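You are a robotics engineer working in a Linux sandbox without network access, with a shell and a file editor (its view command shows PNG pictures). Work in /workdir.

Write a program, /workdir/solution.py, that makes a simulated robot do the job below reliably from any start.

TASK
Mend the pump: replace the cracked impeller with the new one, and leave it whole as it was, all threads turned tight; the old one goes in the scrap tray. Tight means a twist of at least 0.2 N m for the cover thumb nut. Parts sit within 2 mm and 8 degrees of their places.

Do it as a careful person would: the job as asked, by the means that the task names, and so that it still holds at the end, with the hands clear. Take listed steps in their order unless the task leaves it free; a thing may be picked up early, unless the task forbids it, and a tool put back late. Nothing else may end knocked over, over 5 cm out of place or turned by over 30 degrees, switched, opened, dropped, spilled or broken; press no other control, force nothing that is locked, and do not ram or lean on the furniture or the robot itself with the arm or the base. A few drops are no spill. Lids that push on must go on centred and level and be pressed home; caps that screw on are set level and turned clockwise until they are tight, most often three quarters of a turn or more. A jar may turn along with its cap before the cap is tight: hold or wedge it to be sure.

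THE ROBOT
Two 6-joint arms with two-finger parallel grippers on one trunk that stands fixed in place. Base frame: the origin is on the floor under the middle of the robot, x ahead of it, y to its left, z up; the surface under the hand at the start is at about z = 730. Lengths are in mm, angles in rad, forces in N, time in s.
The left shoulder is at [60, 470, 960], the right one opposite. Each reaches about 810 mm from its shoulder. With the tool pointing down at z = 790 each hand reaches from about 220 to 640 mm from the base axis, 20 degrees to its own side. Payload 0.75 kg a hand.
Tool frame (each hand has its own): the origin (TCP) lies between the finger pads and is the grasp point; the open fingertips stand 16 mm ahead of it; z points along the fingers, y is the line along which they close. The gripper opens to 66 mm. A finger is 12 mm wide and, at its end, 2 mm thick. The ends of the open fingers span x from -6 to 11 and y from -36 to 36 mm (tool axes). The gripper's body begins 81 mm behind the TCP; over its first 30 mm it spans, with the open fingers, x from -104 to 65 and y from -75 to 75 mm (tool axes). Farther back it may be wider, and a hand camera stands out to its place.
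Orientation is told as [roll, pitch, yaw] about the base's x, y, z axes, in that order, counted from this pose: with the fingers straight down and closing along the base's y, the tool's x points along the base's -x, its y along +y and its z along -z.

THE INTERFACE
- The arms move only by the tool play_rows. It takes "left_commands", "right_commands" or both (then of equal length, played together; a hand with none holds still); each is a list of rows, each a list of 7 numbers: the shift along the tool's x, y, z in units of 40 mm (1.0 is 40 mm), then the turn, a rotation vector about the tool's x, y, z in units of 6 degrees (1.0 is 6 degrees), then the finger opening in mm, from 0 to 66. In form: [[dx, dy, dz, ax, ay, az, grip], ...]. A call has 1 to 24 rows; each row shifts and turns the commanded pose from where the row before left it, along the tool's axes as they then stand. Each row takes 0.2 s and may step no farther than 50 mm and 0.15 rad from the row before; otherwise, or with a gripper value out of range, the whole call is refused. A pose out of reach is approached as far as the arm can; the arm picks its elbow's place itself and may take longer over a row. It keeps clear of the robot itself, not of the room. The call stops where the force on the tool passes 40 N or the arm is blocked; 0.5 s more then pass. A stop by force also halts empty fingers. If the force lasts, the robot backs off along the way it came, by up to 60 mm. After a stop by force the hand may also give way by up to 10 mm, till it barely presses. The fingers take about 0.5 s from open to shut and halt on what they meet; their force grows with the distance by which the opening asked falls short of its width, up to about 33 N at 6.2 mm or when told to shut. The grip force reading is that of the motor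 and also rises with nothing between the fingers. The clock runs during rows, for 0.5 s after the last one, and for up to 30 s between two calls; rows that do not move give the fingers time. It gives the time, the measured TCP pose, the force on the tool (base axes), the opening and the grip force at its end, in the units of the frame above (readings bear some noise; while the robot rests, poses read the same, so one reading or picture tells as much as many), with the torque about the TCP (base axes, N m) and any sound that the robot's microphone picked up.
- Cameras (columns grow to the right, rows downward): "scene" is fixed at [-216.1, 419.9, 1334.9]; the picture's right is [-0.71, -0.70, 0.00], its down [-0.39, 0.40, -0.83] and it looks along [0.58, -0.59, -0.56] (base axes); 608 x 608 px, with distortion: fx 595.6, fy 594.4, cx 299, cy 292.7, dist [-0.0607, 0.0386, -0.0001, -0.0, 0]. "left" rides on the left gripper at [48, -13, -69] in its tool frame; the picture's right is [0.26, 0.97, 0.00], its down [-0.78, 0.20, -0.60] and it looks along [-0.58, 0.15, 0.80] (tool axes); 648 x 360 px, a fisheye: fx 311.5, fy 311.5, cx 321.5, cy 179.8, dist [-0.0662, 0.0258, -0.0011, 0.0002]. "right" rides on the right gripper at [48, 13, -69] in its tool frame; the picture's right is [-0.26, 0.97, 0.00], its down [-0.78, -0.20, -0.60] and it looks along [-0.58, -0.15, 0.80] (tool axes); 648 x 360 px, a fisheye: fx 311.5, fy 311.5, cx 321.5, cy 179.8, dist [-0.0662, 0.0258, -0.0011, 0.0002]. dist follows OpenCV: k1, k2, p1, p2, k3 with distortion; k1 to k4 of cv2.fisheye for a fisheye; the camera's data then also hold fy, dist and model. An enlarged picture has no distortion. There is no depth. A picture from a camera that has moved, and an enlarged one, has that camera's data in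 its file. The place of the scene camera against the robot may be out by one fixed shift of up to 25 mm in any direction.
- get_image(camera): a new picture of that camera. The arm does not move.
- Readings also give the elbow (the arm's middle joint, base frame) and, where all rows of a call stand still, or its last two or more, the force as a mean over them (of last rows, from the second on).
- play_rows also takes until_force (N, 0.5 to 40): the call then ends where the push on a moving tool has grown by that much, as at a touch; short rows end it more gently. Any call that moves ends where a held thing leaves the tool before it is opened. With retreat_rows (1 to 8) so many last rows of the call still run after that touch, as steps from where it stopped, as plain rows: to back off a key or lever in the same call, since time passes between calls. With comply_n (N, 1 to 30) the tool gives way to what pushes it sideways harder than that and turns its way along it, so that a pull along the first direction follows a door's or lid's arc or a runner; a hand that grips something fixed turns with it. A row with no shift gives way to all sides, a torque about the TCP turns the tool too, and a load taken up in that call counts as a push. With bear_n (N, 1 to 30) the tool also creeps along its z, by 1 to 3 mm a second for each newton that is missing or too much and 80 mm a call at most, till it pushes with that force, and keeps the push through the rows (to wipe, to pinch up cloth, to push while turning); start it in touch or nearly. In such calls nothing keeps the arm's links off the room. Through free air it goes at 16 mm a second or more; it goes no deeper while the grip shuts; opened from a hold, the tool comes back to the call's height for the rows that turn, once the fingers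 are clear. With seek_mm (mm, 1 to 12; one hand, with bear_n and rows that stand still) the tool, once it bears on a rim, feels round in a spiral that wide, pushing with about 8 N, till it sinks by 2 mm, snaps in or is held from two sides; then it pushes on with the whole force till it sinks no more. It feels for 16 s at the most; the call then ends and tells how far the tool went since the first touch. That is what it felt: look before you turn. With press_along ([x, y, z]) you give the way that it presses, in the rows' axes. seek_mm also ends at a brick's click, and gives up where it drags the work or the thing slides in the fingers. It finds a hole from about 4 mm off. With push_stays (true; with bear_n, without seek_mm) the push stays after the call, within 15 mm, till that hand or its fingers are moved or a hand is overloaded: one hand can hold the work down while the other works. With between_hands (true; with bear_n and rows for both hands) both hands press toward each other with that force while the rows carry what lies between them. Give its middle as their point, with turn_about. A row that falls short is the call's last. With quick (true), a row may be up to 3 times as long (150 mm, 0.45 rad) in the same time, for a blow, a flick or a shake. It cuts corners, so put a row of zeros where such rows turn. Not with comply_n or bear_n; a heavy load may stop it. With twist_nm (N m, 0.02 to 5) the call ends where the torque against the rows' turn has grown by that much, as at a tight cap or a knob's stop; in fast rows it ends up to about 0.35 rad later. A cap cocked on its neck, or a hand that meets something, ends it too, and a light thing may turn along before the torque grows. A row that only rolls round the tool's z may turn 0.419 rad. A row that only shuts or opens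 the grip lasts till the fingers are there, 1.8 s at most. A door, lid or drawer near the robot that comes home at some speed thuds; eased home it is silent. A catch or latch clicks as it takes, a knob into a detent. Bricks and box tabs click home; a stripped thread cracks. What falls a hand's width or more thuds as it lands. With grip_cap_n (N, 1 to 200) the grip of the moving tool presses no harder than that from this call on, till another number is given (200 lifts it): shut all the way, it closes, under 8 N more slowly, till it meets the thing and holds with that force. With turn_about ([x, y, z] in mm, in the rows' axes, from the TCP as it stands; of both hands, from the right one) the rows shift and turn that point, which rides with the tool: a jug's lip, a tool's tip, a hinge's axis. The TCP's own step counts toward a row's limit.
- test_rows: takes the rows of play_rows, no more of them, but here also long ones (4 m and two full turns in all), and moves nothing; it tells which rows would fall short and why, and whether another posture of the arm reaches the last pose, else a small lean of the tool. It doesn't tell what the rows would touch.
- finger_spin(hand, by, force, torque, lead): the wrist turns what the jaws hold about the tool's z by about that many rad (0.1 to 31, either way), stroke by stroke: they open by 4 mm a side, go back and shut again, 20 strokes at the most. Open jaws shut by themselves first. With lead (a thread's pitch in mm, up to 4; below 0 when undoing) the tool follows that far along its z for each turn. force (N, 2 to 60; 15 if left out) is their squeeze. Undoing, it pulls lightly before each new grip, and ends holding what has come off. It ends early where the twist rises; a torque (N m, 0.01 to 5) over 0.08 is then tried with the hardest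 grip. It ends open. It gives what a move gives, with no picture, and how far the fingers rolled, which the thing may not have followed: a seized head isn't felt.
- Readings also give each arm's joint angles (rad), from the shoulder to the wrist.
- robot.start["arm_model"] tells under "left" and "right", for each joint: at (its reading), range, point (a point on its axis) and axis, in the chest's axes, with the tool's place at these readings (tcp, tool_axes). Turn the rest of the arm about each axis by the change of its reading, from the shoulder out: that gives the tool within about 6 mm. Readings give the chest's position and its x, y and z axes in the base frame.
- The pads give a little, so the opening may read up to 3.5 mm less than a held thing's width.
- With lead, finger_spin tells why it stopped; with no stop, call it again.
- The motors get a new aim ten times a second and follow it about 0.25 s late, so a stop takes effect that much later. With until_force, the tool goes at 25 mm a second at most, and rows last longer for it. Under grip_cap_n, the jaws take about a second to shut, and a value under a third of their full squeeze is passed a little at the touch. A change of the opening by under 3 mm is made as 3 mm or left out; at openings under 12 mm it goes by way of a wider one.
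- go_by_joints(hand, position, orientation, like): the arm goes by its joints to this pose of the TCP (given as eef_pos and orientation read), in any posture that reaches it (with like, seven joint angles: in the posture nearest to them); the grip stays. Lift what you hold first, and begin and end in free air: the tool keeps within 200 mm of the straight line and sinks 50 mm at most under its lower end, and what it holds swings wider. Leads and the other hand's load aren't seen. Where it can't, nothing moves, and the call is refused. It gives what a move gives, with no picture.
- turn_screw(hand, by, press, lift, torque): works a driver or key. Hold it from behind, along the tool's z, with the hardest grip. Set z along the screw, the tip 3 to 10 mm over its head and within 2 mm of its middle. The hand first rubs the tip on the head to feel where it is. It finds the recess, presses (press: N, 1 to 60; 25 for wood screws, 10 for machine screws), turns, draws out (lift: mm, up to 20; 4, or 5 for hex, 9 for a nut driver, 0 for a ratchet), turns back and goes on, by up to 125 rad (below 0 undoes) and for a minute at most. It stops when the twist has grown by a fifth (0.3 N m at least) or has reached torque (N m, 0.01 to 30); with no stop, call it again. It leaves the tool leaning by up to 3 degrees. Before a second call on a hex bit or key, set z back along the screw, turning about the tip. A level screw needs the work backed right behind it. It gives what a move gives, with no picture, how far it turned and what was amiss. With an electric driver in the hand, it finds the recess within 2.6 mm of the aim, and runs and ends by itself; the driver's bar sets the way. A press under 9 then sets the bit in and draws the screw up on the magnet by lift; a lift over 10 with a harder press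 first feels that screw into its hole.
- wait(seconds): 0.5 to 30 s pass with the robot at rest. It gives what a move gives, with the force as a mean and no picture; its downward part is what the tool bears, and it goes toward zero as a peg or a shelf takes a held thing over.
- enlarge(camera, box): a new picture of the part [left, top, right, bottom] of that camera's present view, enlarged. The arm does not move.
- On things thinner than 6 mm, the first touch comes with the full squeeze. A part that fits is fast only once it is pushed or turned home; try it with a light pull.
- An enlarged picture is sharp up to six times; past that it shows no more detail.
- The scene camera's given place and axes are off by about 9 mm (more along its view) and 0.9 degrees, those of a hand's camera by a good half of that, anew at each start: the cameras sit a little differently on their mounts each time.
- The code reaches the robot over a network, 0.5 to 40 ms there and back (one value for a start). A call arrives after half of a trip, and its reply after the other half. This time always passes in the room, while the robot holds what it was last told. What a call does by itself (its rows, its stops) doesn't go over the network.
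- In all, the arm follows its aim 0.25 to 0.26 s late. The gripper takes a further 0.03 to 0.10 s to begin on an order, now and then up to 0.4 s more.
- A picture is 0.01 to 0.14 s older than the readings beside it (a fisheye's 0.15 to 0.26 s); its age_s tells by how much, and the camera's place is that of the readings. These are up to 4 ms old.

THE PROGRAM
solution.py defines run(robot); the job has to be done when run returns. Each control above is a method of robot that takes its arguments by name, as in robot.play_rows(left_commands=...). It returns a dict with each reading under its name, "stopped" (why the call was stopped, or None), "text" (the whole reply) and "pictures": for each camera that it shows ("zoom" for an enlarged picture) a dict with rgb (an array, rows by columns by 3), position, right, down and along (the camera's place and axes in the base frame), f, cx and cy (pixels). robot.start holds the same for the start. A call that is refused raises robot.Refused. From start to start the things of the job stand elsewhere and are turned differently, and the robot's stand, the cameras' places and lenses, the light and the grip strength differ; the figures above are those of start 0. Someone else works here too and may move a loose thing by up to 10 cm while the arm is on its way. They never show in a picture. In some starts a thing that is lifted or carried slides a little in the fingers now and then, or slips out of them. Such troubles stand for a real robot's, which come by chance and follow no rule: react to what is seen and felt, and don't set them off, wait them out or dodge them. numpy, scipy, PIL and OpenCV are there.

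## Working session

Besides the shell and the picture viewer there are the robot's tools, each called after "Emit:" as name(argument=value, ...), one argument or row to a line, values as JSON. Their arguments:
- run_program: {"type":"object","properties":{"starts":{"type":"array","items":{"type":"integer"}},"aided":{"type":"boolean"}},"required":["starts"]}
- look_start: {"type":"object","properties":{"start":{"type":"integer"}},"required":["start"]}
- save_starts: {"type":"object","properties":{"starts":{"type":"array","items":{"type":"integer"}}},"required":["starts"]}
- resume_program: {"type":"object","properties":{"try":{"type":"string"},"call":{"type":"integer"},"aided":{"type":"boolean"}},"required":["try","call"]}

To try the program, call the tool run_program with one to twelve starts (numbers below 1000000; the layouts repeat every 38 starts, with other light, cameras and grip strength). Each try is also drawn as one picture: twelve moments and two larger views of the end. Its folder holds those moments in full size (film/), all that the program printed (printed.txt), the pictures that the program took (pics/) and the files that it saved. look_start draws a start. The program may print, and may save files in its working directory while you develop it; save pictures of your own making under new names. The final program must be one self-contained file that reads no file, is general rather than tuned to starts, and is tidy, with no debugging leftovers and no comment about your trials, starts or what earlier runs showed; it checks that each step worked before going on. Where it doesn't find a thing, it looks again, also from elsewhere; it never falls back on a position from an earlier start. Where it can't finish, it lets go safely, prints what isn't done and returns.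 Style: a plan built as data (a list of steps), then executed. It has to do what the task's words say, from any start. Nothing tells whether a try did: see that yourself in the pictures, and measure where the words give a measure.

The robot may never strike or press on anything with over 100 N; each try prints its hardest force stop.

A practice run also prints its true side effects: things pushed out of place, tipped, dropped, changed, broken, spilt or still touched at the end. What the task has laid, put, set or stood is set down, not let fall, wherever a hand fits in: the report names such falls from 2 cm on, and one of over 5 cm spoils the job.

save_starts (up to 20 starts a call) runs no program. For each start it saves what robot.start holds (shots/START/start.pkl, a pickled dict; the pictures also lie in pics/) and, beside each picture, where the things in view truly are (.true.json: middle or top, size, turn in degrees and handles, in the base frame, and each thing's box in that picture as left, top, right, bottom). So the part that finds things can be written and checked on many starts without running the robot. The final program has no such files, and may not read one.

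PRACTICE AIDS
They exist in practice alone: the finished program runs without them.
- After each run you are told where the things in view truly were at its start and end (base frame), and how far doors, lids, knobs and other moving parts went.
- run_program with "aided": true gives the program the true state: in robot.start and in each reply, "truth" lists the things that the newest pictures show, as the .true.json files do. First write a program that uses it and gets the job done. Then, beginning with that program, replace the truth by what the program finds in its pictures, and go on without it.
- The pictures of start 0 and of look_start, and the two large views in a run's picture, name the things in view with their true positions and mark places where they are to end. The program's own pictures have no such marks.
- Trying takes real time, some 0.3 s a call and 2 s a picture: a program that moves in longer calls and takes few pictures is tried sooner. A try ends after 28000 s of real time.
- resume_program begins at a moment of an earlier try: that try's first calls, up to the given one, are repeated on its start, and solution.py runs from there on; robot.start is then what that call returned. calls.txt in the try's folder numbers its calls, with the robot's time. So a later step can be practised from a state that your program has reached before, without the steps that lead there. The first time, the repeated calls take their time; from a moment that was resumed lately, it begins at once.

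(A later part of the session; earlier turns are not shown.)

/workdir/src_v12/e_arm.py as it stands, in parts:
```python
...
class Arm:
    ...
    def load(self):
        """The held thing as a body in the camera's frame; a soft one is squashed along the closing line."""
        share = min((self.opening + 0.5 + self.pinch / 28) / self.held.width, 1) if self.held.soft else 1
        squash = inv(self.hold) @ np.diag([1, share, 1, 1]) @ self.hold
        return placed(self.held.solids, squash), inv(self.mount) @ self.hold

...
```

View /workdir/v/m3.png

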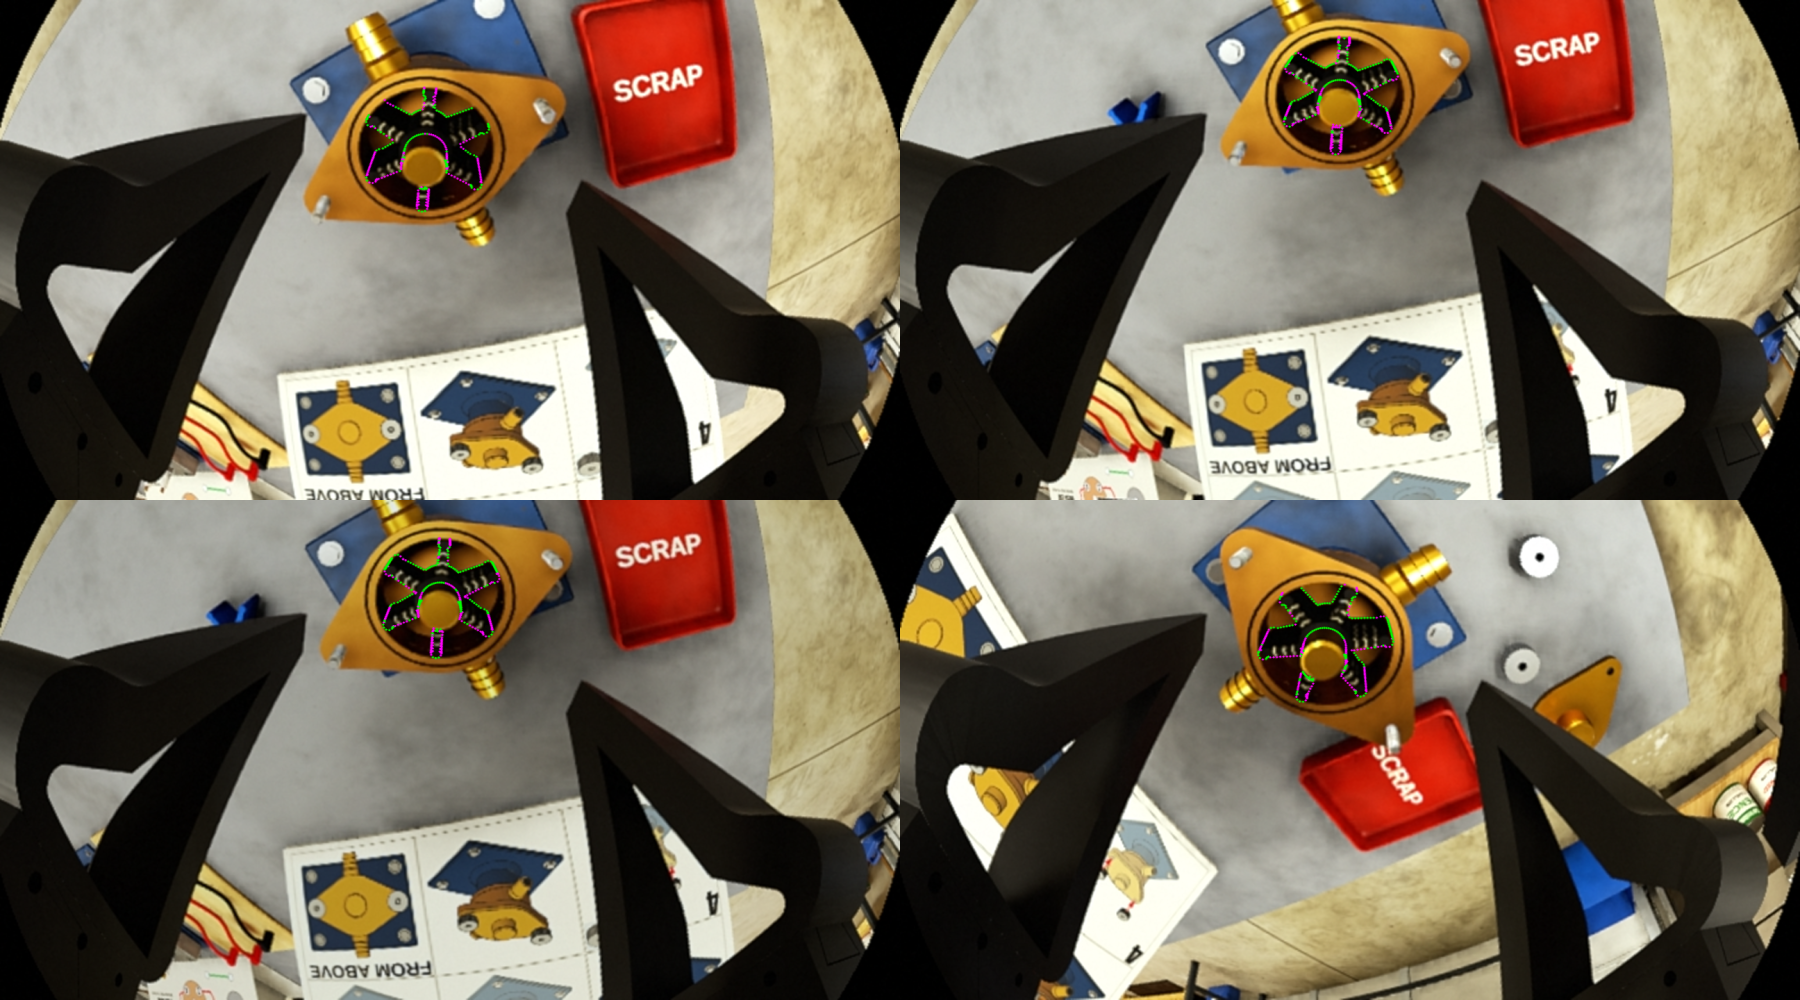

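View /workdir/v/m4.png

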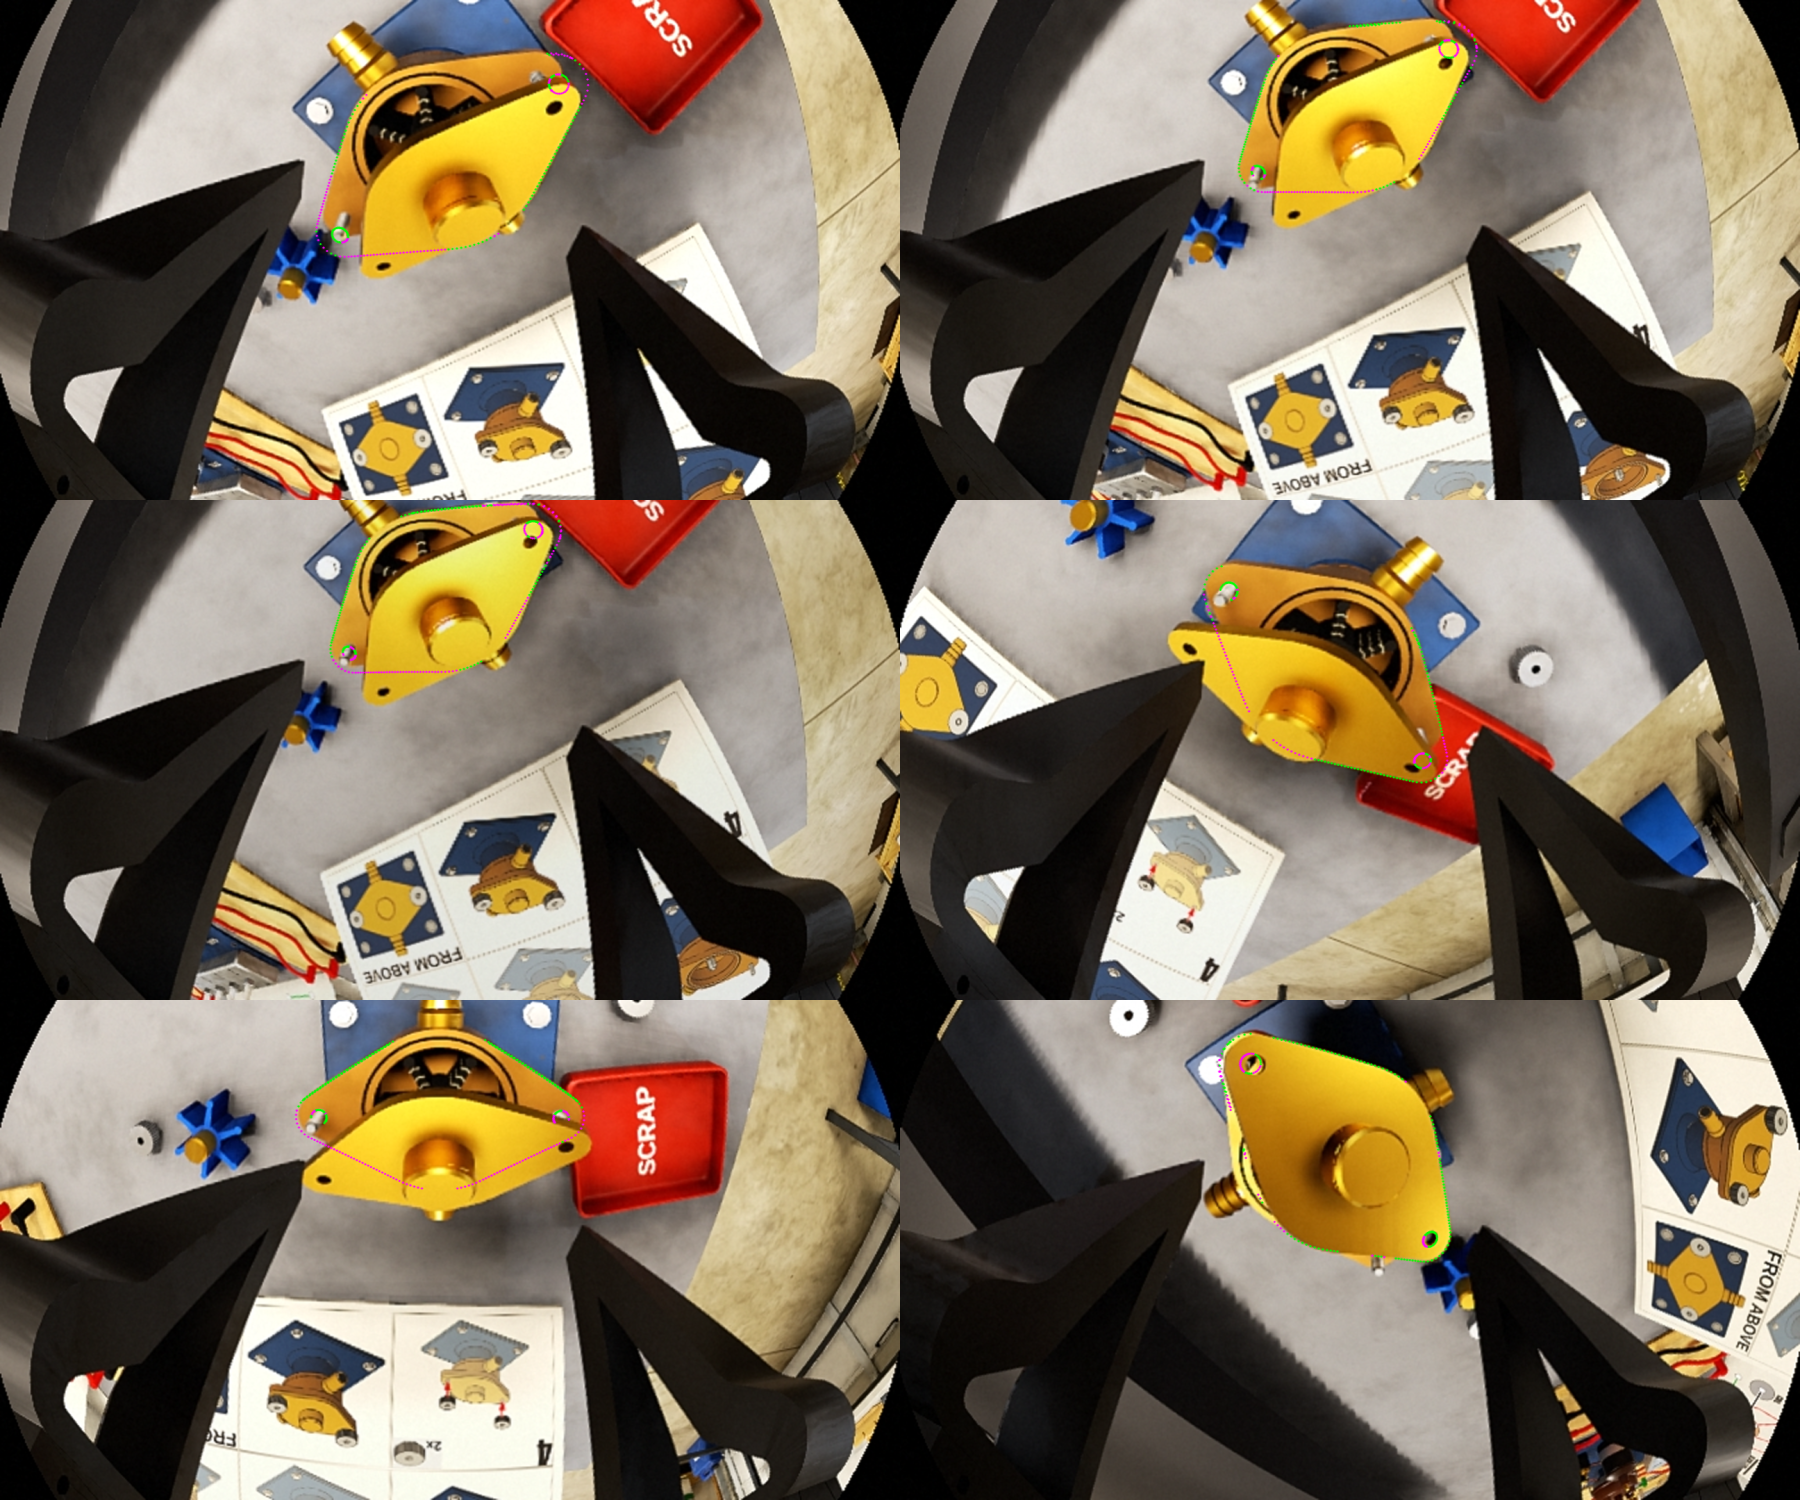

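```bash
cd /workdir; grep -l "cases.pkl" *.py; python - <<'EOF'
import pickle
c=pickle.load(open('cases.pkl','rb')); print(type(c),len(c)); print(c[:3] if isinstance(c,list) else list(c)[:3])
EOF
grep -H "left the tool\|slipped" runs/*/printed.txt | cut -c1-150 | awk -F: '{print $1,$2}' | uniq; cat t47.py t48.py | head -80
```

```text
t46.py
t46a.py
<class 'list'> 807
[{'run': '026_start17', 'n': 195, 'kind': 'hold', 'name': 'left thumb nut', 'support': 0.89, 'e': {'n': 195, 'name': 'get_image', 'kw': {'camera': 'right'}, 'r': {'stopped': None, 'text': 'taken', 'taken': '', 'truth': [{'name': 'new impeller', 'centre': [480.0, -230.0, 752.0], 'size': [58.0, 51.0, 44.0], 'yaw': 3.0, 'tilt': 0, 'foot_top_z': [730.0, 774.0]}, {'name': 'pump cover', 'centre': [450.0, -55.0, 821.0], 'size': [130.0, 76.0, 22.0], 'yaw': -90.0, 'tilt': 0, 'foot_top_z': [810.0, 832.0]}, {'name': 'cover thumb nut', 'centre': [449.0, -5.0, 850.0], 'size': [26.0, 26.0, 14.0], 'yaw': 154.0, 'tilt': 0, 'foot_top_z': [843.0, 857.0]}, {'name': 'cover thumb nut', 'centre': [450.0, -109.0, 822.0], 'size': [26.0, 26.0, 14.0], 'yaw': -89.0, 'tilt': 0, 'foot_top_z': [815.0, 829.0]}, {'name': 'pump scrap', 'top': [440.0, 95.0, 734.0], 'size': [92.0, 112.0], 'yaw': -90.0}, {'name': 'scrap tray', 'centre': [440.0, 95.0, 741.0], 'size': [100.0, 120.0, 22.0], 'yaw': -90.0, 'tilt': 0, 'foot_top_z': [730.0, 752.0]}, {'name': 'leaflet', 'centre': [705.0, -107.0, 856.0], 'size': [420.0, 215.0, 251.0], 'yaw': -108.0, 'tilt': 0, 'foot_top_z': [730.0, 981.0]}]}, 'pics': {'right': {'position': array([447.1, -65.7, 911.9]), 'right': array([-0.9997,  0.0077,  0.0239]), 'down': array([0.0235, 0.6248, 0.7805]), 'along': array([-0.0089,  0.7808, -0.6247]), 'f': 311.5, 'cx': 321.5, 'cy': 179.8, 'fy': 311.5, 'dist': array([-0.0662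,  0.0258, -0.0011,  0.0002]), 'model': 'fisheye', 'age_s': 0.214, 'rgb': array([137,  80,  78, ...,  66,  96, 130], shape=(365632,), dtype=uint8)}}, 'state': {'arms': [{'name': 'left', 'rest': array([ 1.07617e+00,  4.28130e-01,  1.03690e+00, -1.05000e-03,
        1.69070e+00,  1.07442e+00]), 'pivots': array([[  60. ,  469.9,  911.8],
       [  60. ,  469.9,  959.9],
       [ 144.9,  312.6, 1208.1],
       [ 239.3,  137.5, 1229.2],
       [ 286.5,   50. , 1239.7],
       [ 285.9,   51.4, 1135. ]]), 'axes': array([[ 0.        ,  0.        , -1.        ],
       [ 0.88013692,  0.47471991,  0.        ],
       [ 0.88013692,  0.47471991,  0.        ],
       [-0.47210883,  0.87521636, -0.10540197],
       [ 0.88009461,  0.47479709,  0.00109999],
       [ 0.00579998, -0.01309997,  0.99989737]]), 'tool': array([[-9.99987138e-01,  8.82711151e-04, -4.99451658e-03,
         2.85400000e+02],
       [ 8.17206105e-04,  9.99913828e-01,  1.31022674e-02,
         5.26000000e+01],
       [ 5.00565170e-03,  1.30980174e-02, -9.99901688e-01,
         1.04000000e+03],
       [ 0.00000000e+00,  0.00000000e+00,  0.00000000e+00,
         1.00000000e+00]]), 'lags': array([[ 0.01002326, -0.01644832, -0.01163429, -0.00585199,  0.00661117,
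         0.00880546],
       [ 0.01103988,  0.01724132,  0.00078641,  0.00102555,  0.00922351,
         0.01045837]]), 'grip': 66.0, 'held': None, 'hold': None, 'reading': array([[-9.97138959e-01,  7.37183581e-03,  7.52299961e-02,
         2.87400000e+02],
       [ 9.97172198e-03,  9.99363813e-01,  3.42422793e-02,
         3.78900000e+02],
       [-7.49297073e-02,  3.48944833e-02, -9.96578102e-01,
         1.05340000e+03],
       [ 0.00000000e+00,  0.00000000e+00,  0.00000000e+00,
         1.00000000e+00]]), 'joints': array([ 0.43152326, -0.413571  ,  2.00449506, -0.06237907,  1.4972532 ,
        0.42499983]), 'opening': 66.0, 'twist': np.float64(-0.0203821101631069), 'pinch': 0.2, 'command': array([[-9.96963461e-01,  9.24651988e-03,  7.73198505e-02,
         2.84638305e+02],
       [ 1.31293673e-02,  9.98669844e-01,  4.98614377e-02,
         3.79414852e+02],
       [-7.67559583e-02,  5.07251922e-02, -9.95758745e-01,
         1.05464435e+03],
       [ 0.00000000e+00,  0.00000000e+00,  0.00000000e+00,
         1.00000000e+00]]), 'seen_from': array([[-9.97295675e-01, -3.97372944e-02,  6.18246181e-02,
         4.10600000e+02],
       [-3.79154874e-02,  9.98819433e-01,  3.03670340e-02,
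         5.50000000e+00],
       [-6.29583338e-02,  2.79408011e-02, -9.97624960e-01,
         8.76500000e+02],
       [ 0.00000000e+00,  0.00000000e+00,  0.00000000e+00,
         1.00000000e+00]]), 'mount': array([[ 2.60788534e-01, -7.79291846e-01, -5.69818883e-01,
         3.84718761e+01],
       [ 9.65395661e-01,  2.10971646e-01,  1.53304215e-01,
        -1.48194460e+01],
       [ 7.46902770e-04, -5.90080659e-01,  8.07343953e-01,
        -6.17366415e+01],
       [ 0.00000000e+00,  0.00000000e+00,  0.00000000e+00,
         1.00000000e+00]]), 'errors': array([-9.16945952e-04,  1.51866852e-04, -2.97882664e-03,  6.15941833e-02,
        1.63888924e-02,  7.10694391e-03, -1.43106992e+00,  5.49692518e+00,
        5.63777067e+00, -6.27177105e-03,  3.14342217e-03,  1.85702141e-03,
       -1.45417399e-01,  4.76880797e-02,  2.23289629e-01,  2.04410870e-03,
        5.41232543e-03,  3.24674147e-04]), 'doubt': array([[ 4.09053387e-05, -2.37341553e-06, -7.51526109e-07,
        -1.01570315e-05,  3.01138578e-06,  3.71053989e-05,
         9.81926825e-03,  6.15592464e-03,  1.67315776e-03,
        -5.32125893e-06,  8.54404431e-06,  3.59868901e-06,
        -3.11959012e-04,  2.24342881e-04, -7.88320501e-05,
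         7.62891153e-08, -1.81872123e-07, -6.58897178e-07],
       [-2.37341553e-06,  7.36109485e-05, -3.18998479e-05,
         6.78547486e-06, -2.94220897e-05, -1.68490294e-06,
         6.66063378e-03,  9.76122680e-04,  2.75258711e-02,
        -6.04641068e-06, -1.17964156e-05, -5.37745831e-07,
        -5.36979397e-05, -6.25797990e-04, -7.40504036e-04,
         5.72108737e-07, -6.81455336e-07,  5.30767954e-07],
       [-7.51526109e-07, -3.18998479e-05,  1.21411417e-04,
         8.83936802e-07, -8.86502270e-05,  1.67351655e-06,
         3.77017684e-03, -2.62835814e-03,  1.76022784e-02,
         6.27879142e-07, -1.43895449e-06, -1.22560623e-06,
        -5.51960862e-05, -2.67354906e-04,  1.91510600e-04,
         6.78372491e-07, -8.09300499e-08,  3.84982427e-08],
       [-1.01570315e-05,  6.78547486e-06,  8.83936802e-07,
         3.28264583e-05, -8.19587740e-06, -1.41484076e-05,
         1.61539102e-02,  1.17887868e-02, -2.86218866e-03,
         1.33498563e-05, -1.77608231e-05,  3.30239935e-06,
         2.26273709e-04, -1.50717756e-04,  2.08506678e-04,
        -4.92624819e-06, -6.48255847e-06,  1.15383031e-06],
       [ 3.01138578e-06, -2.94220897e-05, -8.86502270e-05,
        -8.19587740e-06,  1.37183776e-04,  7.41117570e-06,
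         2.94241633e-03, -1.62542773e-02, -4.23589421e-02,
        -1.32810888e-05,  1.15217480e-06, -5.38274781e-06,
         8.28097650e-05,  1.01081281e-03,  6.12985768e-04,
         5.57409875e-06, -4.73211878e-06, -8.06878801e-07],
       [ 3.71053989e-05, -1.68490294e-06,  1.67351655e-06,
        -1.41484076e-05,  7.41117570e-06,  9.27565405e-05,
         8.65062771e-03,  1.42285026e-02,  2.49436310e-03,
        -1.22458872e-05,  7.38508765e-06, -4.03054590e-05,
        -4.34149968e-04,  5.12459372e-04, -1.18527572e-04,
        -5.32861215e-08, -1.14380835e-06,  1.19731757e-05],
       [ 9.81926825e-03,  6.66063378e-03,  3.77017684e-03,
         1.61539102e-02,  2.94241633e-03,  8.65062771e-03,
         2.62106173e+01,  1.80389123e+00, -2.83690579e+00,
        -1.63750613e-03, -1.99753120e-02,  9.66601100e-04,
         3.04779414e-01,  9.11722624e-02,  2.15337112e-01,
        -2.52428461e-04, -4.48052388e-04,  2.65990919e-04],
       [ 6.15592464e-03,  9.76122680e-04, -2.62835814e-03,
         1.17887868e-02, -1.62542773e-02,  1.42285026e-02,
         1.80389123e+00,  2.82047534e+01, -9.68205373e-02,
         2.05982611e-02,  9.60614418e-04, -8.24220851e-03,
         6.36096484e-02, -3.10056226e-01, -6.63890755e-02,
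        -5.57045314e-04,  1.96170342e-04,  2.96526945e-04],
       [ 1.67315776e-03,  2.75258711e-02,  1.76022784e-02,
        -2.86218866e-03, -4.23589421e-02,  2.49436310e-03,
        -2.83690579e+00, -9.68205373e-02,  2.18436343e+01,
        -3.51946369e-03,  1.84305590e-03, -3.38908682e-04,
        -1.05189928e-01, -4.11454725e-01, -1.15069440e-01,
         5.89818480e-04, -1.05124546e-03,  9.20532550e-05],
       [-5.32125893e-06, -6.04641068e-06,  6.27879142e-07,
         1.33498563e-05, -1.32810888e-05, -1.22458872e-05,
        -1.63750613e-03,  2.05982611e-02, -3.51946369e-03,
         2.42038473e-05, -2.60177162e-07,  7.32655497e-06,
         2.45635746e-04, -1.35746811e-04,  1.63807069e-05,
         1.19757779e-06,  2.50772460e-07,  5.09373924e-07],
       [ 8.54404431e-06, -1.17964156e-05, -1.43895449e-06,
        -1.77608231e-05,  1.15217480e-06,  7.38508765e-06,
        -1.99753120e-02,  9.60614418e-04,  1.84305590e-03,
        -2.60177162e-07,  2.32232331e-05,  9.44424087e-07,
        -1.61265112e-04,  6.38698252e-05, -1.76928157e-04,
         2.77340932e-07, -1.42352159e-06, -4.92342833e-07],
       [ 3.59868901e-06, -5.37745831e-07, -1.22560623e-06,
         3.30239935e-06, -5.38274781e-06, -4.03054590e-05,
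         9.66601100e-04, -8.24220851e-03, -3.38908682e-04,
         7.32655497e-06,  9.44424087e-07,  4.41933595e-05,
         1.68614442e-04, -2.95301383e-04, -1.33242590e-05,
        -2.13432727e-10,  4.04981080e-07,  5.43977912e-07],
       [-3.11959012e-04, -5.36979397e-05, -5.51960862e-05,
         2.26273709e-04,  8.28097650e-05, -4.34149968e-04,
         3.04779414e-01,  6.36096484e-02, -1.05189928e-01,
         2.45635746e-04, -1.61265112e-04,  1.68614442e-04,
         3.08220330e-01,  1.16556441e-03, -1.24765389e-02,
        -1.10467398e-05, -2.24004029e-04, -1.43504099e-04],
       [ 2.24342881e-04, -6.25797990e-04, -2.67354906e-04,
        -1.50717756e-04,  1.01081281e-03,  5.12459372e-04,
         9.11722624e-02, -3.10056226e-01, -4.11454725e-01,
        -1.35746811e-04,  6.38698252e-05, -2.95301383e-04,
         1.16556441e-03,  3.01745448e-01,  7.93444896e-03,
         1.34059076e-04, -3.59311736e-05,  4.95137447e-05],
       [-7.88320501e-05, -7.40504036e-04,  1.91510600e-04,
         2.08506678e-04,  6.12985768e-04, -1.18527572e-04,
         2.15337112e-01, -6.63890755e-02, -1.15069440e-01,
         1.63807069e-05, -1.76928157e-04, -1.33242590e-05,
        -1.24765389e-02,  7.93444896e-03,  3.54466953e-01,
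         2.40392311e-05,  3.43428811e-05,  6.84652227e-05],
       [ 7.62891153e-08,  5.72108737e-07,  6.78372491e-07,
        -4.92624819e-06,  5.57409875e-06, -5.32861215e-08,
        -2.52428461e-04, -5.57045314e-04,  5.89818480e-04,
         1.19757779e-06,  2.77340932e-07, -2.13432727e-10,
        -1.10467398e-05,  1.34059076e-04,  2.40392311e-05,
         1.08326185e-05, -1.31847953e-07,  3.21404642e-07],
       [-1.81872123e-07, -6.81455336e-07, -8.09300499e-08,
        -6.48255847e-06, -4.73211878e-06, -1.14380835e-06,
        -4.48052388e-04,  1.96170342e-04, -1.05124546e-03,
         2.50772460e-07, -1.42352159e-06,  4.04981080e-07,
        -2.24004029e-04, -3.59311736e-05,  3.43428811e-05,
        -1.31847953e-07,  1.19242971e-05,  3.49589241e-07],
       [-6.58897178e-07,  5.30767954e-07,  3.84982427e-08,
         1.15383031e-06, -8.06878801e-07,  1.19731757e-05,
         2.65990919e-04,  2.96526945e-04,  9.20532550e-05,
         5.09373924e-07, -4.92342833e-07,  5.43977912e-07,
        -1.43504099e-04,  4.95137447e-05,  6.84652227e-05,
         3.21404642e-07,  3.49589241e-07,  1.48212725e-05]])}, {'name': 'right', 'rest': array([ 0.70162,  0.09564,  1.44513, -0.00175,  1.60954,  0.69708]), 'pivots': array([[  60. , -470.1,  911.9],
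       [  60. , -470.1,  959.9],
       [ 127.2, -413.3, 1252.8],
       [ 279.9, -284.3, 1258.8],
       [ 356.2, -219.8, 1261.8],
       [ 355.6, -220.5, 1157.1]]), 'axes': array([[ 0.        ,  0.        ,  1.        ],
       [-0.64542207,  0.76382612,  0.        ],
       [-0.64542207,  0.76382612,  0.        ],
       [ 0.76345828,  0.64516474,  0.02989837],
       [-0.64542103,  0.76382489, -0.00180006],
       [-0.00569976, -0.00709971, -0.99995855]]), 'tool': array([[-9.99981151e-01, -3.71723086e-03, -4.88665001e-03,
         3.55200000e+02],
       [-3.68244316e-03,  9.99967952e-01, -7.10875163e-03,
        -2.21200000e+02],
       [ 4.91291828e-03, -7.09062283e-03, -9.99962792e-01,
         1.06210000e+03],
       [ 0.00000000e+00,  0.00000000e+00,  0.00000000e+00,
         1.00000000e+00]]), 'lags': array([[-0.00095044, -0.03743791,  0.00048406, -0.00128668, -0.00338501,
        -0.00037019],
       [ 0.00434102,  0.00277326,  0.01219057,  0.0008882 ,  0.00252566,
         0.00450726]]), 'grip': 0.0, 'held': 'left thumb nut', 'hold': array([[ 2.52557561e-01, -9.21796335e-01, -2.94119357e-01,
         3.02238040e+00],
       [-9.65097634e-01, -2.61757208e-01, -8.34990741e-03,
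         6.26243056e-02],
       [-6.92909477e-02,  2.85962728e-01, -9.55732223e-01,
         1.88338435e+01],
       [ 0.00000000e+00,  0.00000000e+00,  0.00000000e+00,
         1.00000000e+00]]), 'reading': array([[ 2.40657018e-01, -9.70393193e-01, -2.05243827e-02,
         4.46700000e+02],
       [-9.37778926e-01, -2.37917985e-01,  2.52914448e-01,
        -1.60000000e+00],
       [-2.50309579e-01, -4.16183034e-02, -9.67270919e-01,
         8.58100000e+02],
       [ 0.00000000e+00,  0.00000000e+00,  0.00000000e+00,
         1.00000000e+00]]), 'joints': array([ 0.81902968,  0.92327875,  0.78809242,  0.19763626,  1.26150849,
       -1.04262907]), 'opening': 24.5, 'twist': np.float64(0.04945761448322058), 'pinch': 33.0, 'command': array([[ 2.46286996e-01, -9.69172033e-01,  6.94881544e-03,
         4.50008837e+02],
       [-9.29898061e-01, -2.34273581e-01,  2.83558611e-01,
         1.32436789e+00],
       [-2.73189152e-01, -7.62984884e-02, -9.58929731e-01,
         8.84009600e+02],
       [ 0.00000000e+00,  0.00000000e+00,  0.00000000e+00,
         1.00000000e+00]]), 'seen_from': array([[ 2.40657018e-01, -9.70393193e-01, -2.05243827e-02,
         4.46700000e+02],
       [-9.37778926e-01, -2.37917985e-01,  2.52914448e-01,
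        -1.60000000e+00],
       [-2.50309579e-01, -4.16183034e-02, -9.67270919e-01,
         8.58100000e+02],
       [ 0.00000000e+00,  0.00000000e+00,  0.00000000e+00,
         1.00000000e+00]]), 'mount': array([[-2.53066671e-01, -7.77254337e-01, -5.76049438e-01,
         4.04399657e+01],
       [ 9.67448296e-01, -2.02682985e-01, -1.51536803e-01,
         1.53996810e+01],
       [ 1.02721828e-03, -5.95646962e-01,  8.03245692e-01,
        -6.64733944e+01],
       [ 0.00000000e+00,  0.00000000e+00,  0.00000000e+00,
         1.00000000e+00]]), 'errors': array([-2.04331597e-03, -2.17069448e-03,  2.67606386e-03,  5.69496997e-02,
        2.23313059e-02, -2.44483383e-02,  6.37211281e-01, -6.23239076e-01,
        2.77163629e+00,  2.34997507e-03,  3.09337464e-03, -1.74356895e-03,
       -9.75326348e-02, -3.85846256e-02,  3.88767356e-03, -2.86286378e-04,
        6.42621388e-04, -1.03390798e-04]), 'doubt': array([[ 3.20867616e-05, -3.11925939e-06,  1.41808448e-06,
        -5.32961815e-06,  4.32015862e-06,  2.02559693e-05,
         1.10048747e-02, -3.68918835e-03,  2.53809179e-04,
         2.07338759e-06,  3.62106427e-06, -1.16856424e-05,
        -1.36833991e-04, -4.10076931e-05,  1.21443320e-04,
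< truncated lines 231-979 >
...408e-01,  2.28980320e-01,  5.03969252e-01, -5.62229747e-04,
        3.46953138e-03,  6.53428275e-04]), 'doubt': array([[ 2.94756549e-05, -1.95687909e-06, -1.63767888e-06,
        -4.64795341e-06,  2.56404548e-06,  1.43333143e-05,
         9.48944326e-03, -3.13246841e-03,  4.11975918e-05,
         8.10754296e-07,  3.85790649e-06, -1.49848248e-05,
        -2.69680944e-05,  4.88181143e-05,  2.21159685e-05,
         5.60107271e-07, -5.23949528e-08, -3.02889198e-08],
       [-1.95687909e-06,  5.40548030e-05, -2.93355187e-05,
         2.62729150e-06, -8.02787227e-06,  9.50713658e-07,
         7.24467265e-03,  5.86662333e-03,  1.69715876e-02,
         1.04042374e-05, -1.16314149e-05,  1.82245086e-06,
         9.62076799e-04,  1.76611725e-04,  9.06351427e-04,
        -1.73561556e-06,  3.25957024e-06,  1.34705313e-06],
       [-1.63767888e-06, -2.93355187e-05,  3.78389547e-05,
        -2.80990573e-06, -6.77854584e-06, -1.95234867e-06,
         2.14322492e-03,  8.18981711e-03, -5.16499560e-03,
         3.57574346e-06,  7.15083999e-08, -3.78034152e-07,
        -1.91369653e-03,  7.94750810e-05,  2.65569194e-05,
        -1.15263635e-06, -2.74296321e-06, -1.21224854e-06],
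       [-4.64795341e-06,  2.62729150e-06, -2.80990573e-06,
         1.10081363e-05, -2.87792530e-06, -1.07738410e-05,
         2.52511705e-03, -3.42295099e-03, -1.26282605e-03,
        -5.33751521e-06, -4.16292812e-06, -3.75296200e-06,
         5.64128942e-05,  6.01101368e-04,  2.61354649e-05,
        -1.20881387e-06, -5.24263730e-08, -2.79294066e-06],
       [ 2.56404548e-06, -8.02787227e-06, -6.77854584e-06,
        -2.87792530e-06,  1.99844448e-05,  5.08826109e-06,
         7.64432875e-04,  1.43164312e-03, -5.79254455e-03,
         2.46870215e-06,  8.58791799e-07,  3.12843712e-06,
         9.16884905e-04,  3.32905136e-06, -1.07941433e-03,
         1.83641965e-06, -2.97847990e-06,  2.58317014e-07],
       [ 1.43333143e-05,  9.50713658e-07, -1.95234867e-06,
        -1.07738410e-05,  5.08826109e-06,  3.71609988e-05,
         2.18576949e-03, -4.69661443e-03,  1.47473043e-03,
         5.67846179e-06,  3.14941243e-06,  1.50630703e-05,
        -1.45848121e-04,  3.78348108e-04,  9.34825133e-06,
         7.57132803e-07, -1.28260051e-07, -3.43918113e-06],
       [ 9.48944326e-03,  7.24467265e-03,  2.14322492e-03,
         2.52511705e-03,  7.64432875e-04,  2.18576949e-03,
         1.46438400e+01,  5.34451647e+00,  5.04180844e-01,
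         6.07207423e-03, -1.04123676e-02, -6.36935759e-03,
        -3.47731783e-02,  6.58975840e-01, -6.95440766e-02,
        -1.75766186e-03, -1.08044855e-03, -1.63898611e-03],
       [-3.13246841e-03,  5.86662333e-03,  8.18981711e-03,
        -3.42295099e-03,  1.43164312e-03, -4.69661443e-03,
         5.34451647e+00,  1.77293142e+01,  3.64649297e+00,
         1.49447382e-02, -6.21215066e-03, -2.47696637e-03,
        -1.04365209e-01, -4.10768549e-01, -2.05279869e-01,
         8.60669832e-04, -2.10834144e-04,  1.34960377e-03],
       [ 4.11975918e-05,  1.69715876e-02, -5.16499560e-03,
        -1.26282605e-03, -5.79254455e-03,  1.47473043e-03,
         5.04180844e-01,  3.64649297e+00,  7.72531934e+00,
         5.04037547e-03, -1.27051907e-03,  5.40751054e-04,
        -8.84532788e-03, -9.91210125e-02,  5.94254621e-01,
        -5.54793017e-04,  1.42493009e-03,  1.00842792e-03],
       [ 8.10754296e-07,  1.04042374e-05,  3.57574346e-06,
        -5.33751521e-06,  2.46870215e-06,  5.67846179e-06,
         6.07207423e-03,  1.49447382e-02,  5.04037547e-03,
         1.71755843e-05, -5.87341940e-06,  4.59981712e-06,
        -3.35350774e-05, -2.01977473e-04, -9.73314179e-05,
         9.11350645e-07,  3.16272222e-07,  8.09238095e-07],
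       [ 3.85790649e-06, -1.16314149e-05,  7.15083999e-08,
        -4.16292812e-06,  8.58791799e-07,  3.14941243e-06,
        -1.04123676e-02, -6.21215066e-03, -1.27051907e-03,
        -5.87341940e-06,  1.28444569e-05, -1.32088886e-06,
        -5.62087748e-05, -5.63388453e-04,  1.01638444e-05,
         2.01172192e-06,  5.54554232e-07,  1.30065855e-06],
       [-1.49848248e-05,  1.82245086e-06, -3.78034152e-07,
        -3.75296200e-06,  3.12843712e-06,  1.50630703e-05,
        -6.36935759e-03, -2.47696637e-03,  5.40751054e-04,
         4.59981712e-06, -1.32088886e-06,  3.05860569e-05,
        -6.16179787e-05,  3.36053162e-04, -2.14969375e-05,
        -2.27281849e-07, -5.79294801e-07, -7.16767514e-07],
       [-2.69680944e-05,  9.62076799e-04, -1.91369653e-03,
         5.64128942e-05,  9.16884905e-04, -1.45848121e-04,
        -3.47731783e-02, -1.04365209e-01, -8.84532788e-03,
        -3.35350774e-05, -5.62087748e-05, -6.16179787e-05,
         3.90583467e-01, -2.98360423e-02, -3.96336847e-02,
         8.45625431e-05, -1.87600368e-04, -3.21824091e-05],
       [ 4.88181143e-05,  1.76611725e-04,  7.94750810e-05,
         6.01101368e-04,  3.32905136e-06,  3.78348108e-04,
         6.58975840e-01, -4.10768549e-01, -9.91210125e-02,
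        -2.01977473e-04, -5.63388453e-04,  3.36053162e-04,
        -2.98360423e-02,  3.98066071e-01, -2.71039315e-02,
         2.46417979e-04, -5.21921622e-06,  7.77300591e-05],
       [ 2.21159685e-05,  9.06351427e-04,  2.65569194e-05,
         2.61354649e-05, -1.07941433e-03,  9.34825133e-06,
        -6.95440766e-02, -2.05279869e-01,  5.94254621e-01,
        -9.73314179e-05,  1.01638444e-05, -2.14969375e-05,
        -3.96336847e-02, -2.71039315e-02,  3.93430657e-01,
         2.00438059e-04, -2.71174835e-04, -8.14735260e-05],
       [ 5.60107271e-07, -1.73561556e-06, -1.15263635e-06,
        -1.20881387e-06,  1.83641965e-06,  7.57132803e-07,
        -1.75766186e-03,  8.60669832e-04, -5.54793017e-04,
         9.11350645e-07,  2.01172192e-06, -2.27281849e-07,
         8.45625431e-05,  2.46417979e-04,  2.00438059e-04,
         1.60198839e-05, -8.43622470e-07,  1.15951615e-06],
       [-5.23949528e-08,  3.25957024e-06, -2.74296321e-06,
        -5.24263730e-08, -2.97847990e-06, -1.28260051e-07,
        -1.08044855e-03, -2.10834144e-04,  1.42493009e-03,
         3.16272222e-07,  5.54554232e-07, -5.79294801e-07,
        -1.87600368e-04, -5.21921622e-06, -2.71174835e-04,
        -8.43622470e-07,  1.38426702e-05,  1.14079139e-06],
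       [-3.02889198e-08,  1.34705313e-06, -1.21224854e-06,
        -2.79294066e-06,  2.58317014e-07, -3.43918113e-06,
        -1.63898611e-03,  1.34960377e-03,  1.00842792e-03,
         8.09238095e-07,  1.30065855e-06, -7.16767514e-07,
        -3.21824091e-05,  7.77300591e-05, -8.14735260e-05,
         1.15951615e-06,  1.14079139e-06,  1.46176104e-05]])}], 'things': [{'seated': False, 'lost': False, 'pose': array([[ 1.00000000e+00, -1.89725395e-15,  6.08809052e-17,
         4.41192624e+02],
       [-1.89725395e-15,  1.00000000e+00,  4.02699435e-17,
        -4.94873624e+01],
       [ 6.08809052e-17,  4.02699435e-17,  1.00000000e+00,
         7.30000000e+02],
       [ 0.00000000e+00,  0.00000000e+00,  0.00000000e+00,
         1.00000000e+00]]), 'undone': 0.0}, {'seated': True, 'lost': False, 'pose': array([[ 1.00000000e+00, -1.89725395e-15,  6.08809052e-17,
         4.41192624e+02],
       [-1.89725395e-15,  1.00000000e+00,  4.02699435e-17,
        -4.94873624e+01],
       [ 6.08809052e-17,  4.02699435e-17,  1.00000000e+00,
         8.10000000e+02],
       [ 0.00000000e+00,  0.00000000e+00,  0.00000000e+00,
         1.00000000e+00]]), 'undone': 0.0}, {'seated': False, 'lost': False, 'pose': array([[ 9.99997853e-01, -2.06879555e-03,  1.16633632e-04,
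         4.29796846e+02],
       [ 2.06880556e-03,  9.99997856e-01, -8.57517857e-05,
         1.00426967e+02],
       [-1.16455979e-04,  8.59928939e-05,  9.99999990e-01,
         7.29989677e+02],
       [ 0.00000000e+00,  0.00000000e+00,  0.00000000e+00,
         1.00000000e+00]]), 'undone': 0.0}, {'seated': True, 'lost': False, 'pose': array([[ 1.00000000e+00, -1.89725395e-15,  6.08809052e-17,
         4.41192624e+02],
       [-1.89725395e-15,  1.00000000e+00,  4.02699435e-17,
        -4.94873624e+01],
       [ 6.08809052e-17,  4.02699435e-17,  1.00000000e+00,
         7.82000000e+02],
       [ 0.00000000e+00,  0.00000000e+00,  0.00000000e+00,
         1.00000000e+00]]), 'undone': 0.0}, {'seated': False, 'lost': False, 'pose': array([[ 8.43637522e-01, -5.36913151e-01, -7.08565032e-06,
         4.71170681e+02],
       [ 5.36913151e-01,  8.43637521e-01,  3.41569505e-05,
        -2.23142912e+02],
       [-1.23615954e-05, -3.26204639e-05,  9.99999999e-01,
         7.29984501e+02],
       [ 0.00000000e+00,  0.00000000e+00,  0.00000000e+00,
         1.00000000e+00]]), 'undone': 0.0}, {'seated': False, 'lost': False, 'pose': array([[ 4.99837371e-01,  8.66119277e-01,  0.00000000e+00,
         3.32211986e+02],
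       [-8.66119277e-01,  4.99837371e-01,  0.00000000e+00,
        -6.33777949e+01],
       [ 0.00000000e+00,  0.00000000e+00,  1.00000000e+00,
         7.30000000e+02],
       [ 0.00000000e+00,  0.00000000e+00,  0.00000000e+00,
         1.00000000e+00]]), 'undone': 41.79999999999998}, {'seated': True, 'lost': False, 'pose': array([[ 1.00000000e+00, -1.89725395e-15,  6.08809052e-17,
         4.41192624e+02],
       [-1.89725395e-15,  1.00000000e+00,  4.02699435e-17,
        -1.03487362e+02],
       [ 6.08809052e-17,  4.02699435e-17,  1.00000000e+00,
         8.15000000e+02],
       [ 0.00000000e+00,  0.00000000e+00,  0.00000000e+00,
         1.00000000e+00]]), 'undone': 0.0}]}}, 'prev': {'stopped': None, 'text': 'time_s: 367.9\nleft_eef_pos: [284.4, 380.5, 1055.0]\nleft_orientation: [0.031, -0.079, -0.009]\nleft_ft_force: [0.3, 0.5, 0.1]\nleft_mean force: [0.0, 0.06, 0.14]\nleft_moment: [0.01, 0.02, 0.05]\nleft_opening: 66.0\nleft_finger_force: 0.0\nleft_joint angles: [0.429, -0.428, 0.0, 2.011, -0.059, 1.501, 0.422]\nleft_elbow: [-3.9, 498.9, 1257.9]\nright_eef_pos: [335.6, -57.4, 785.3]\nright_orientation: [-0.047, -0.361, 0.829]\nright_ft_force: [2.6, 3.0, -5.1]\nright_mean force: [3.01, 4.29, -5.29]\nright_moment: [0.18, -0.08, 0.08]\nright_opening: 42.5\nright_finger_force: 0.1\nright_joint angles: [1.028, 0.571, 0.0, 1.766, -0.258, 0.471, 0.417]\nright_elbow: [170.0, -287.7, 1180.0]\nchest position: [-0.0, -0.1, 959.9]\nchest axes: [[1.0, 0.0, 0.0], [0.0, 1.0, 0.0], [0.0, 0.0, 1.0]]', 'time_s': 367.9, 'left_eef_pos': [284.4, 380.5, 1055.0], 'left_orientation': [0.031, -0.079, -0.009], 'left_ft_force': [0.3, 0.5, 0.1], 'left_mean force': [0.0, 0.06, 0.14], 'left_moment': [0.01, 0.02, 0.05], 'left_opening': 66.0, 'left_finger_force': 0.0, 'left_joint angles': [0.429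, -0.428, 0.0, 2.011, -0.059, 1.501, 0.422], 'left_elbow': [-3.9, 498.9, 1257.9], 'right_eef_pos': [335.6, -57.4, 785.3], 'right_orientation': [-0.047, -0.361, 0.829], 'right_ft_force': [2.6, 3.0, -5.1], 'right_mean force': [3.01, 4.29, -5.29], 'right_moment': [0.18, -0.08, 0.08], 'right_opening': 42.5, 'right_finger_force': 0.1, 'right_joint angles': [1.028, 0.571, 0.0, 1.766, -0.258, 0.471, 0.417], 'right_elbow': [170.0, -287.7, 1180.0], 'chest position': [-0.0, -0.1, 959.9], 'chest axes': [[1.0, 0.0, 0.0], [0.0, 1.0, 0.0], [0.0, 0.0, 1.0]], 'truth': [{'name': 'new impeller', 'centre': [480.0, -230.0, 752.0], 'size': [58.0, 51.0, 44.0], 'yaw': 3.0, 'tilt': 0, 'foot_top_z': [730.0, 774.0]}, {'name': 'pump cover', 'centre': [450.0, -55.0, 821.0], 'size': [130.0, 76.0, 22.0], 'yaw': -90.0, 'tilt': 0, 'foot_top_z': [810.0, 832.0]}, {'name': 'cover thumb nut', 'centre': [342.0, -68.0, 737.0], 'size': [26.0, 26.0, 14.0], 'yaw': 95.0, 'tilt': 0, 'foot_top_z': [730.0, 744.0]}, {'name': 'cover thumb nut', 'centre': [450.0, -109.0, 822.0], 'size': [26.0, 26.0, 14.0], 'yaw': -89.0, 'tilt': 0, 'foot_top_z': [815.0, 829.0]}, {'name': 'pump scrap', 'top': [440.0, 95.0, 734.0], 'size': [92.0, 112.0], 'yaw': -90.0}, {'name': 'scrap tray', 'centre': [440.0, 95.0, 741.0], 'size': [100.0, 120.0, 22.0], 'yaw': -90.0, 'tilt': 0, 'foot_top_z': [730.0, 752.0]}, {'name': 'leaflet', 'centre': [705.0, -107.0, 856.0], 'size': [420.0, 215.0, 251.0], 'yaw': -108.0, 'tilt': 0, 'foot_top_z': [730.0, 981.0]}]}}]
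runs/025_start1/printed.txt Trying to unscrew the right thumb nut
runs/026_start17/printed.txt Trying to screw the left thumb nut tight
runs/026_start6/printed.txt Trying to unscrew the right thumb nut
runs/026_start6/printed.txt Trying to screw the right thumb nut tight
runs/027_start58/printed.txt Trying to lay the right thumb nut aside
runs/031_start46/printed.txt Trying to fit the cover
runs/037_start30/printed.txt Trying to unscrew the left thumb nut and lay it aside
runs/038_start30/printed.txt Trying to screw the right thumb nut on tight
runs/039_start18/printed.txt Trying to screw the right thumb nut on tight
runs/039_start32/printed.txt Trying to unscrew the right thumb nut and lay it aside
runs/039_start32/printed.txt Trying to lay the cover aside
runs/043_start81/printed.txt Trying to put the cracked impeller in the scrap tray
runs/048_start121/printed.txt Trying to fit the cover
runs/048_start122/printed.txt Trying to put the cracked impeller in the scrap tray
runs/048_start124/printed.txt Trying to lay the cover aside
import sys,glob,pickle,time
def say(*a):
    if a[0]=='mount': S.append(a[2])
for f in sorted(glob.glob(sys.argv[1]+'/[a-y]_*.py')): exec(compile(open(f).read(),f,'exec'))
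for _n in('report','report_hold','truth_of','brief','dev_done'): globals()[_n]=lambda *a:''
R={}
for f in sorted(glob.glob('shots/*/start.pkl')):
    r=type('R',(),dict(start=pickle.load(open(f,'rb'))))(); job=Job(r)
    for a in job.arms:
        S=[]; p=Picture(r.start['pictures'][a.name]); a.find_mount(p)
        fits=job.sightings(a,p,job.pump) if a.name=='left' else []
        R[f,a.name]=S[0],a.mount,[(x.support,x.seen,x.place[:3,3]) for x in fits[:1]]
pickle.dump(R,open(f'mount_{sys.argv[1]}.pkl','wb'))
from dv import *
L,job=joblog('runs/037_start30'); at(job,L,84); th=job.nuts[0]; th.lost=False; th.pose=upright((254,41,730),0)
for spare in (16,10):
  for leans in ((0,),LEANS,(-.12,-.24,-.36)):
    holds=np.array([th.hold(y,l) for l in leans for y in np.radians(np.arange(0,360,7.5))]); tools=th.pose@np.linalg.inv(holds)
    room=job.room(hand_points(26+spare),tools,th); k=np.argsort(-room)[:4]
    print(spare,leans,[(round(room[i],1),i%48*7.5,leans[i//48],[bool(a.reaches(tools[i])) for a in job.arms]) for i in k])
holds=th.holds(th.attitude); tools=th.pose@np.linalg.inv(holds)
for a in job.arms: print(np.sort(job.strain(a,tools,th))[:5])
print(job.choose(th,*job.bare_places(th,False)))
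# map
for name in ('nut','cover','new'):
  th={'nut':job.nuts[0],'cover':job.cover,'new':job.new}[name]; th.seated=False; holds=th.holds(th.attitudes[0]); print(name)
  for x in range(210,440,15):
    s=''
    for y in range(-120,260,12):
        th.pose=upright((x,y,730),0)
        if job.room(th.points,th.pose[None],th)[0]<-0.5: s+=' '; continue
        tools=th.pose@np.linalg.inv(holds); ok=job.arms[0].reaches(tools)|job.arms[1].reaches(tools)
        r=job.room(hand_points(th.width+16),tools[ok],th).max(); s+='.' if r>3 else 'o' if r>0 else 'x' if r>-4 else '#'
    print(x,s)
  th.lost=True
```

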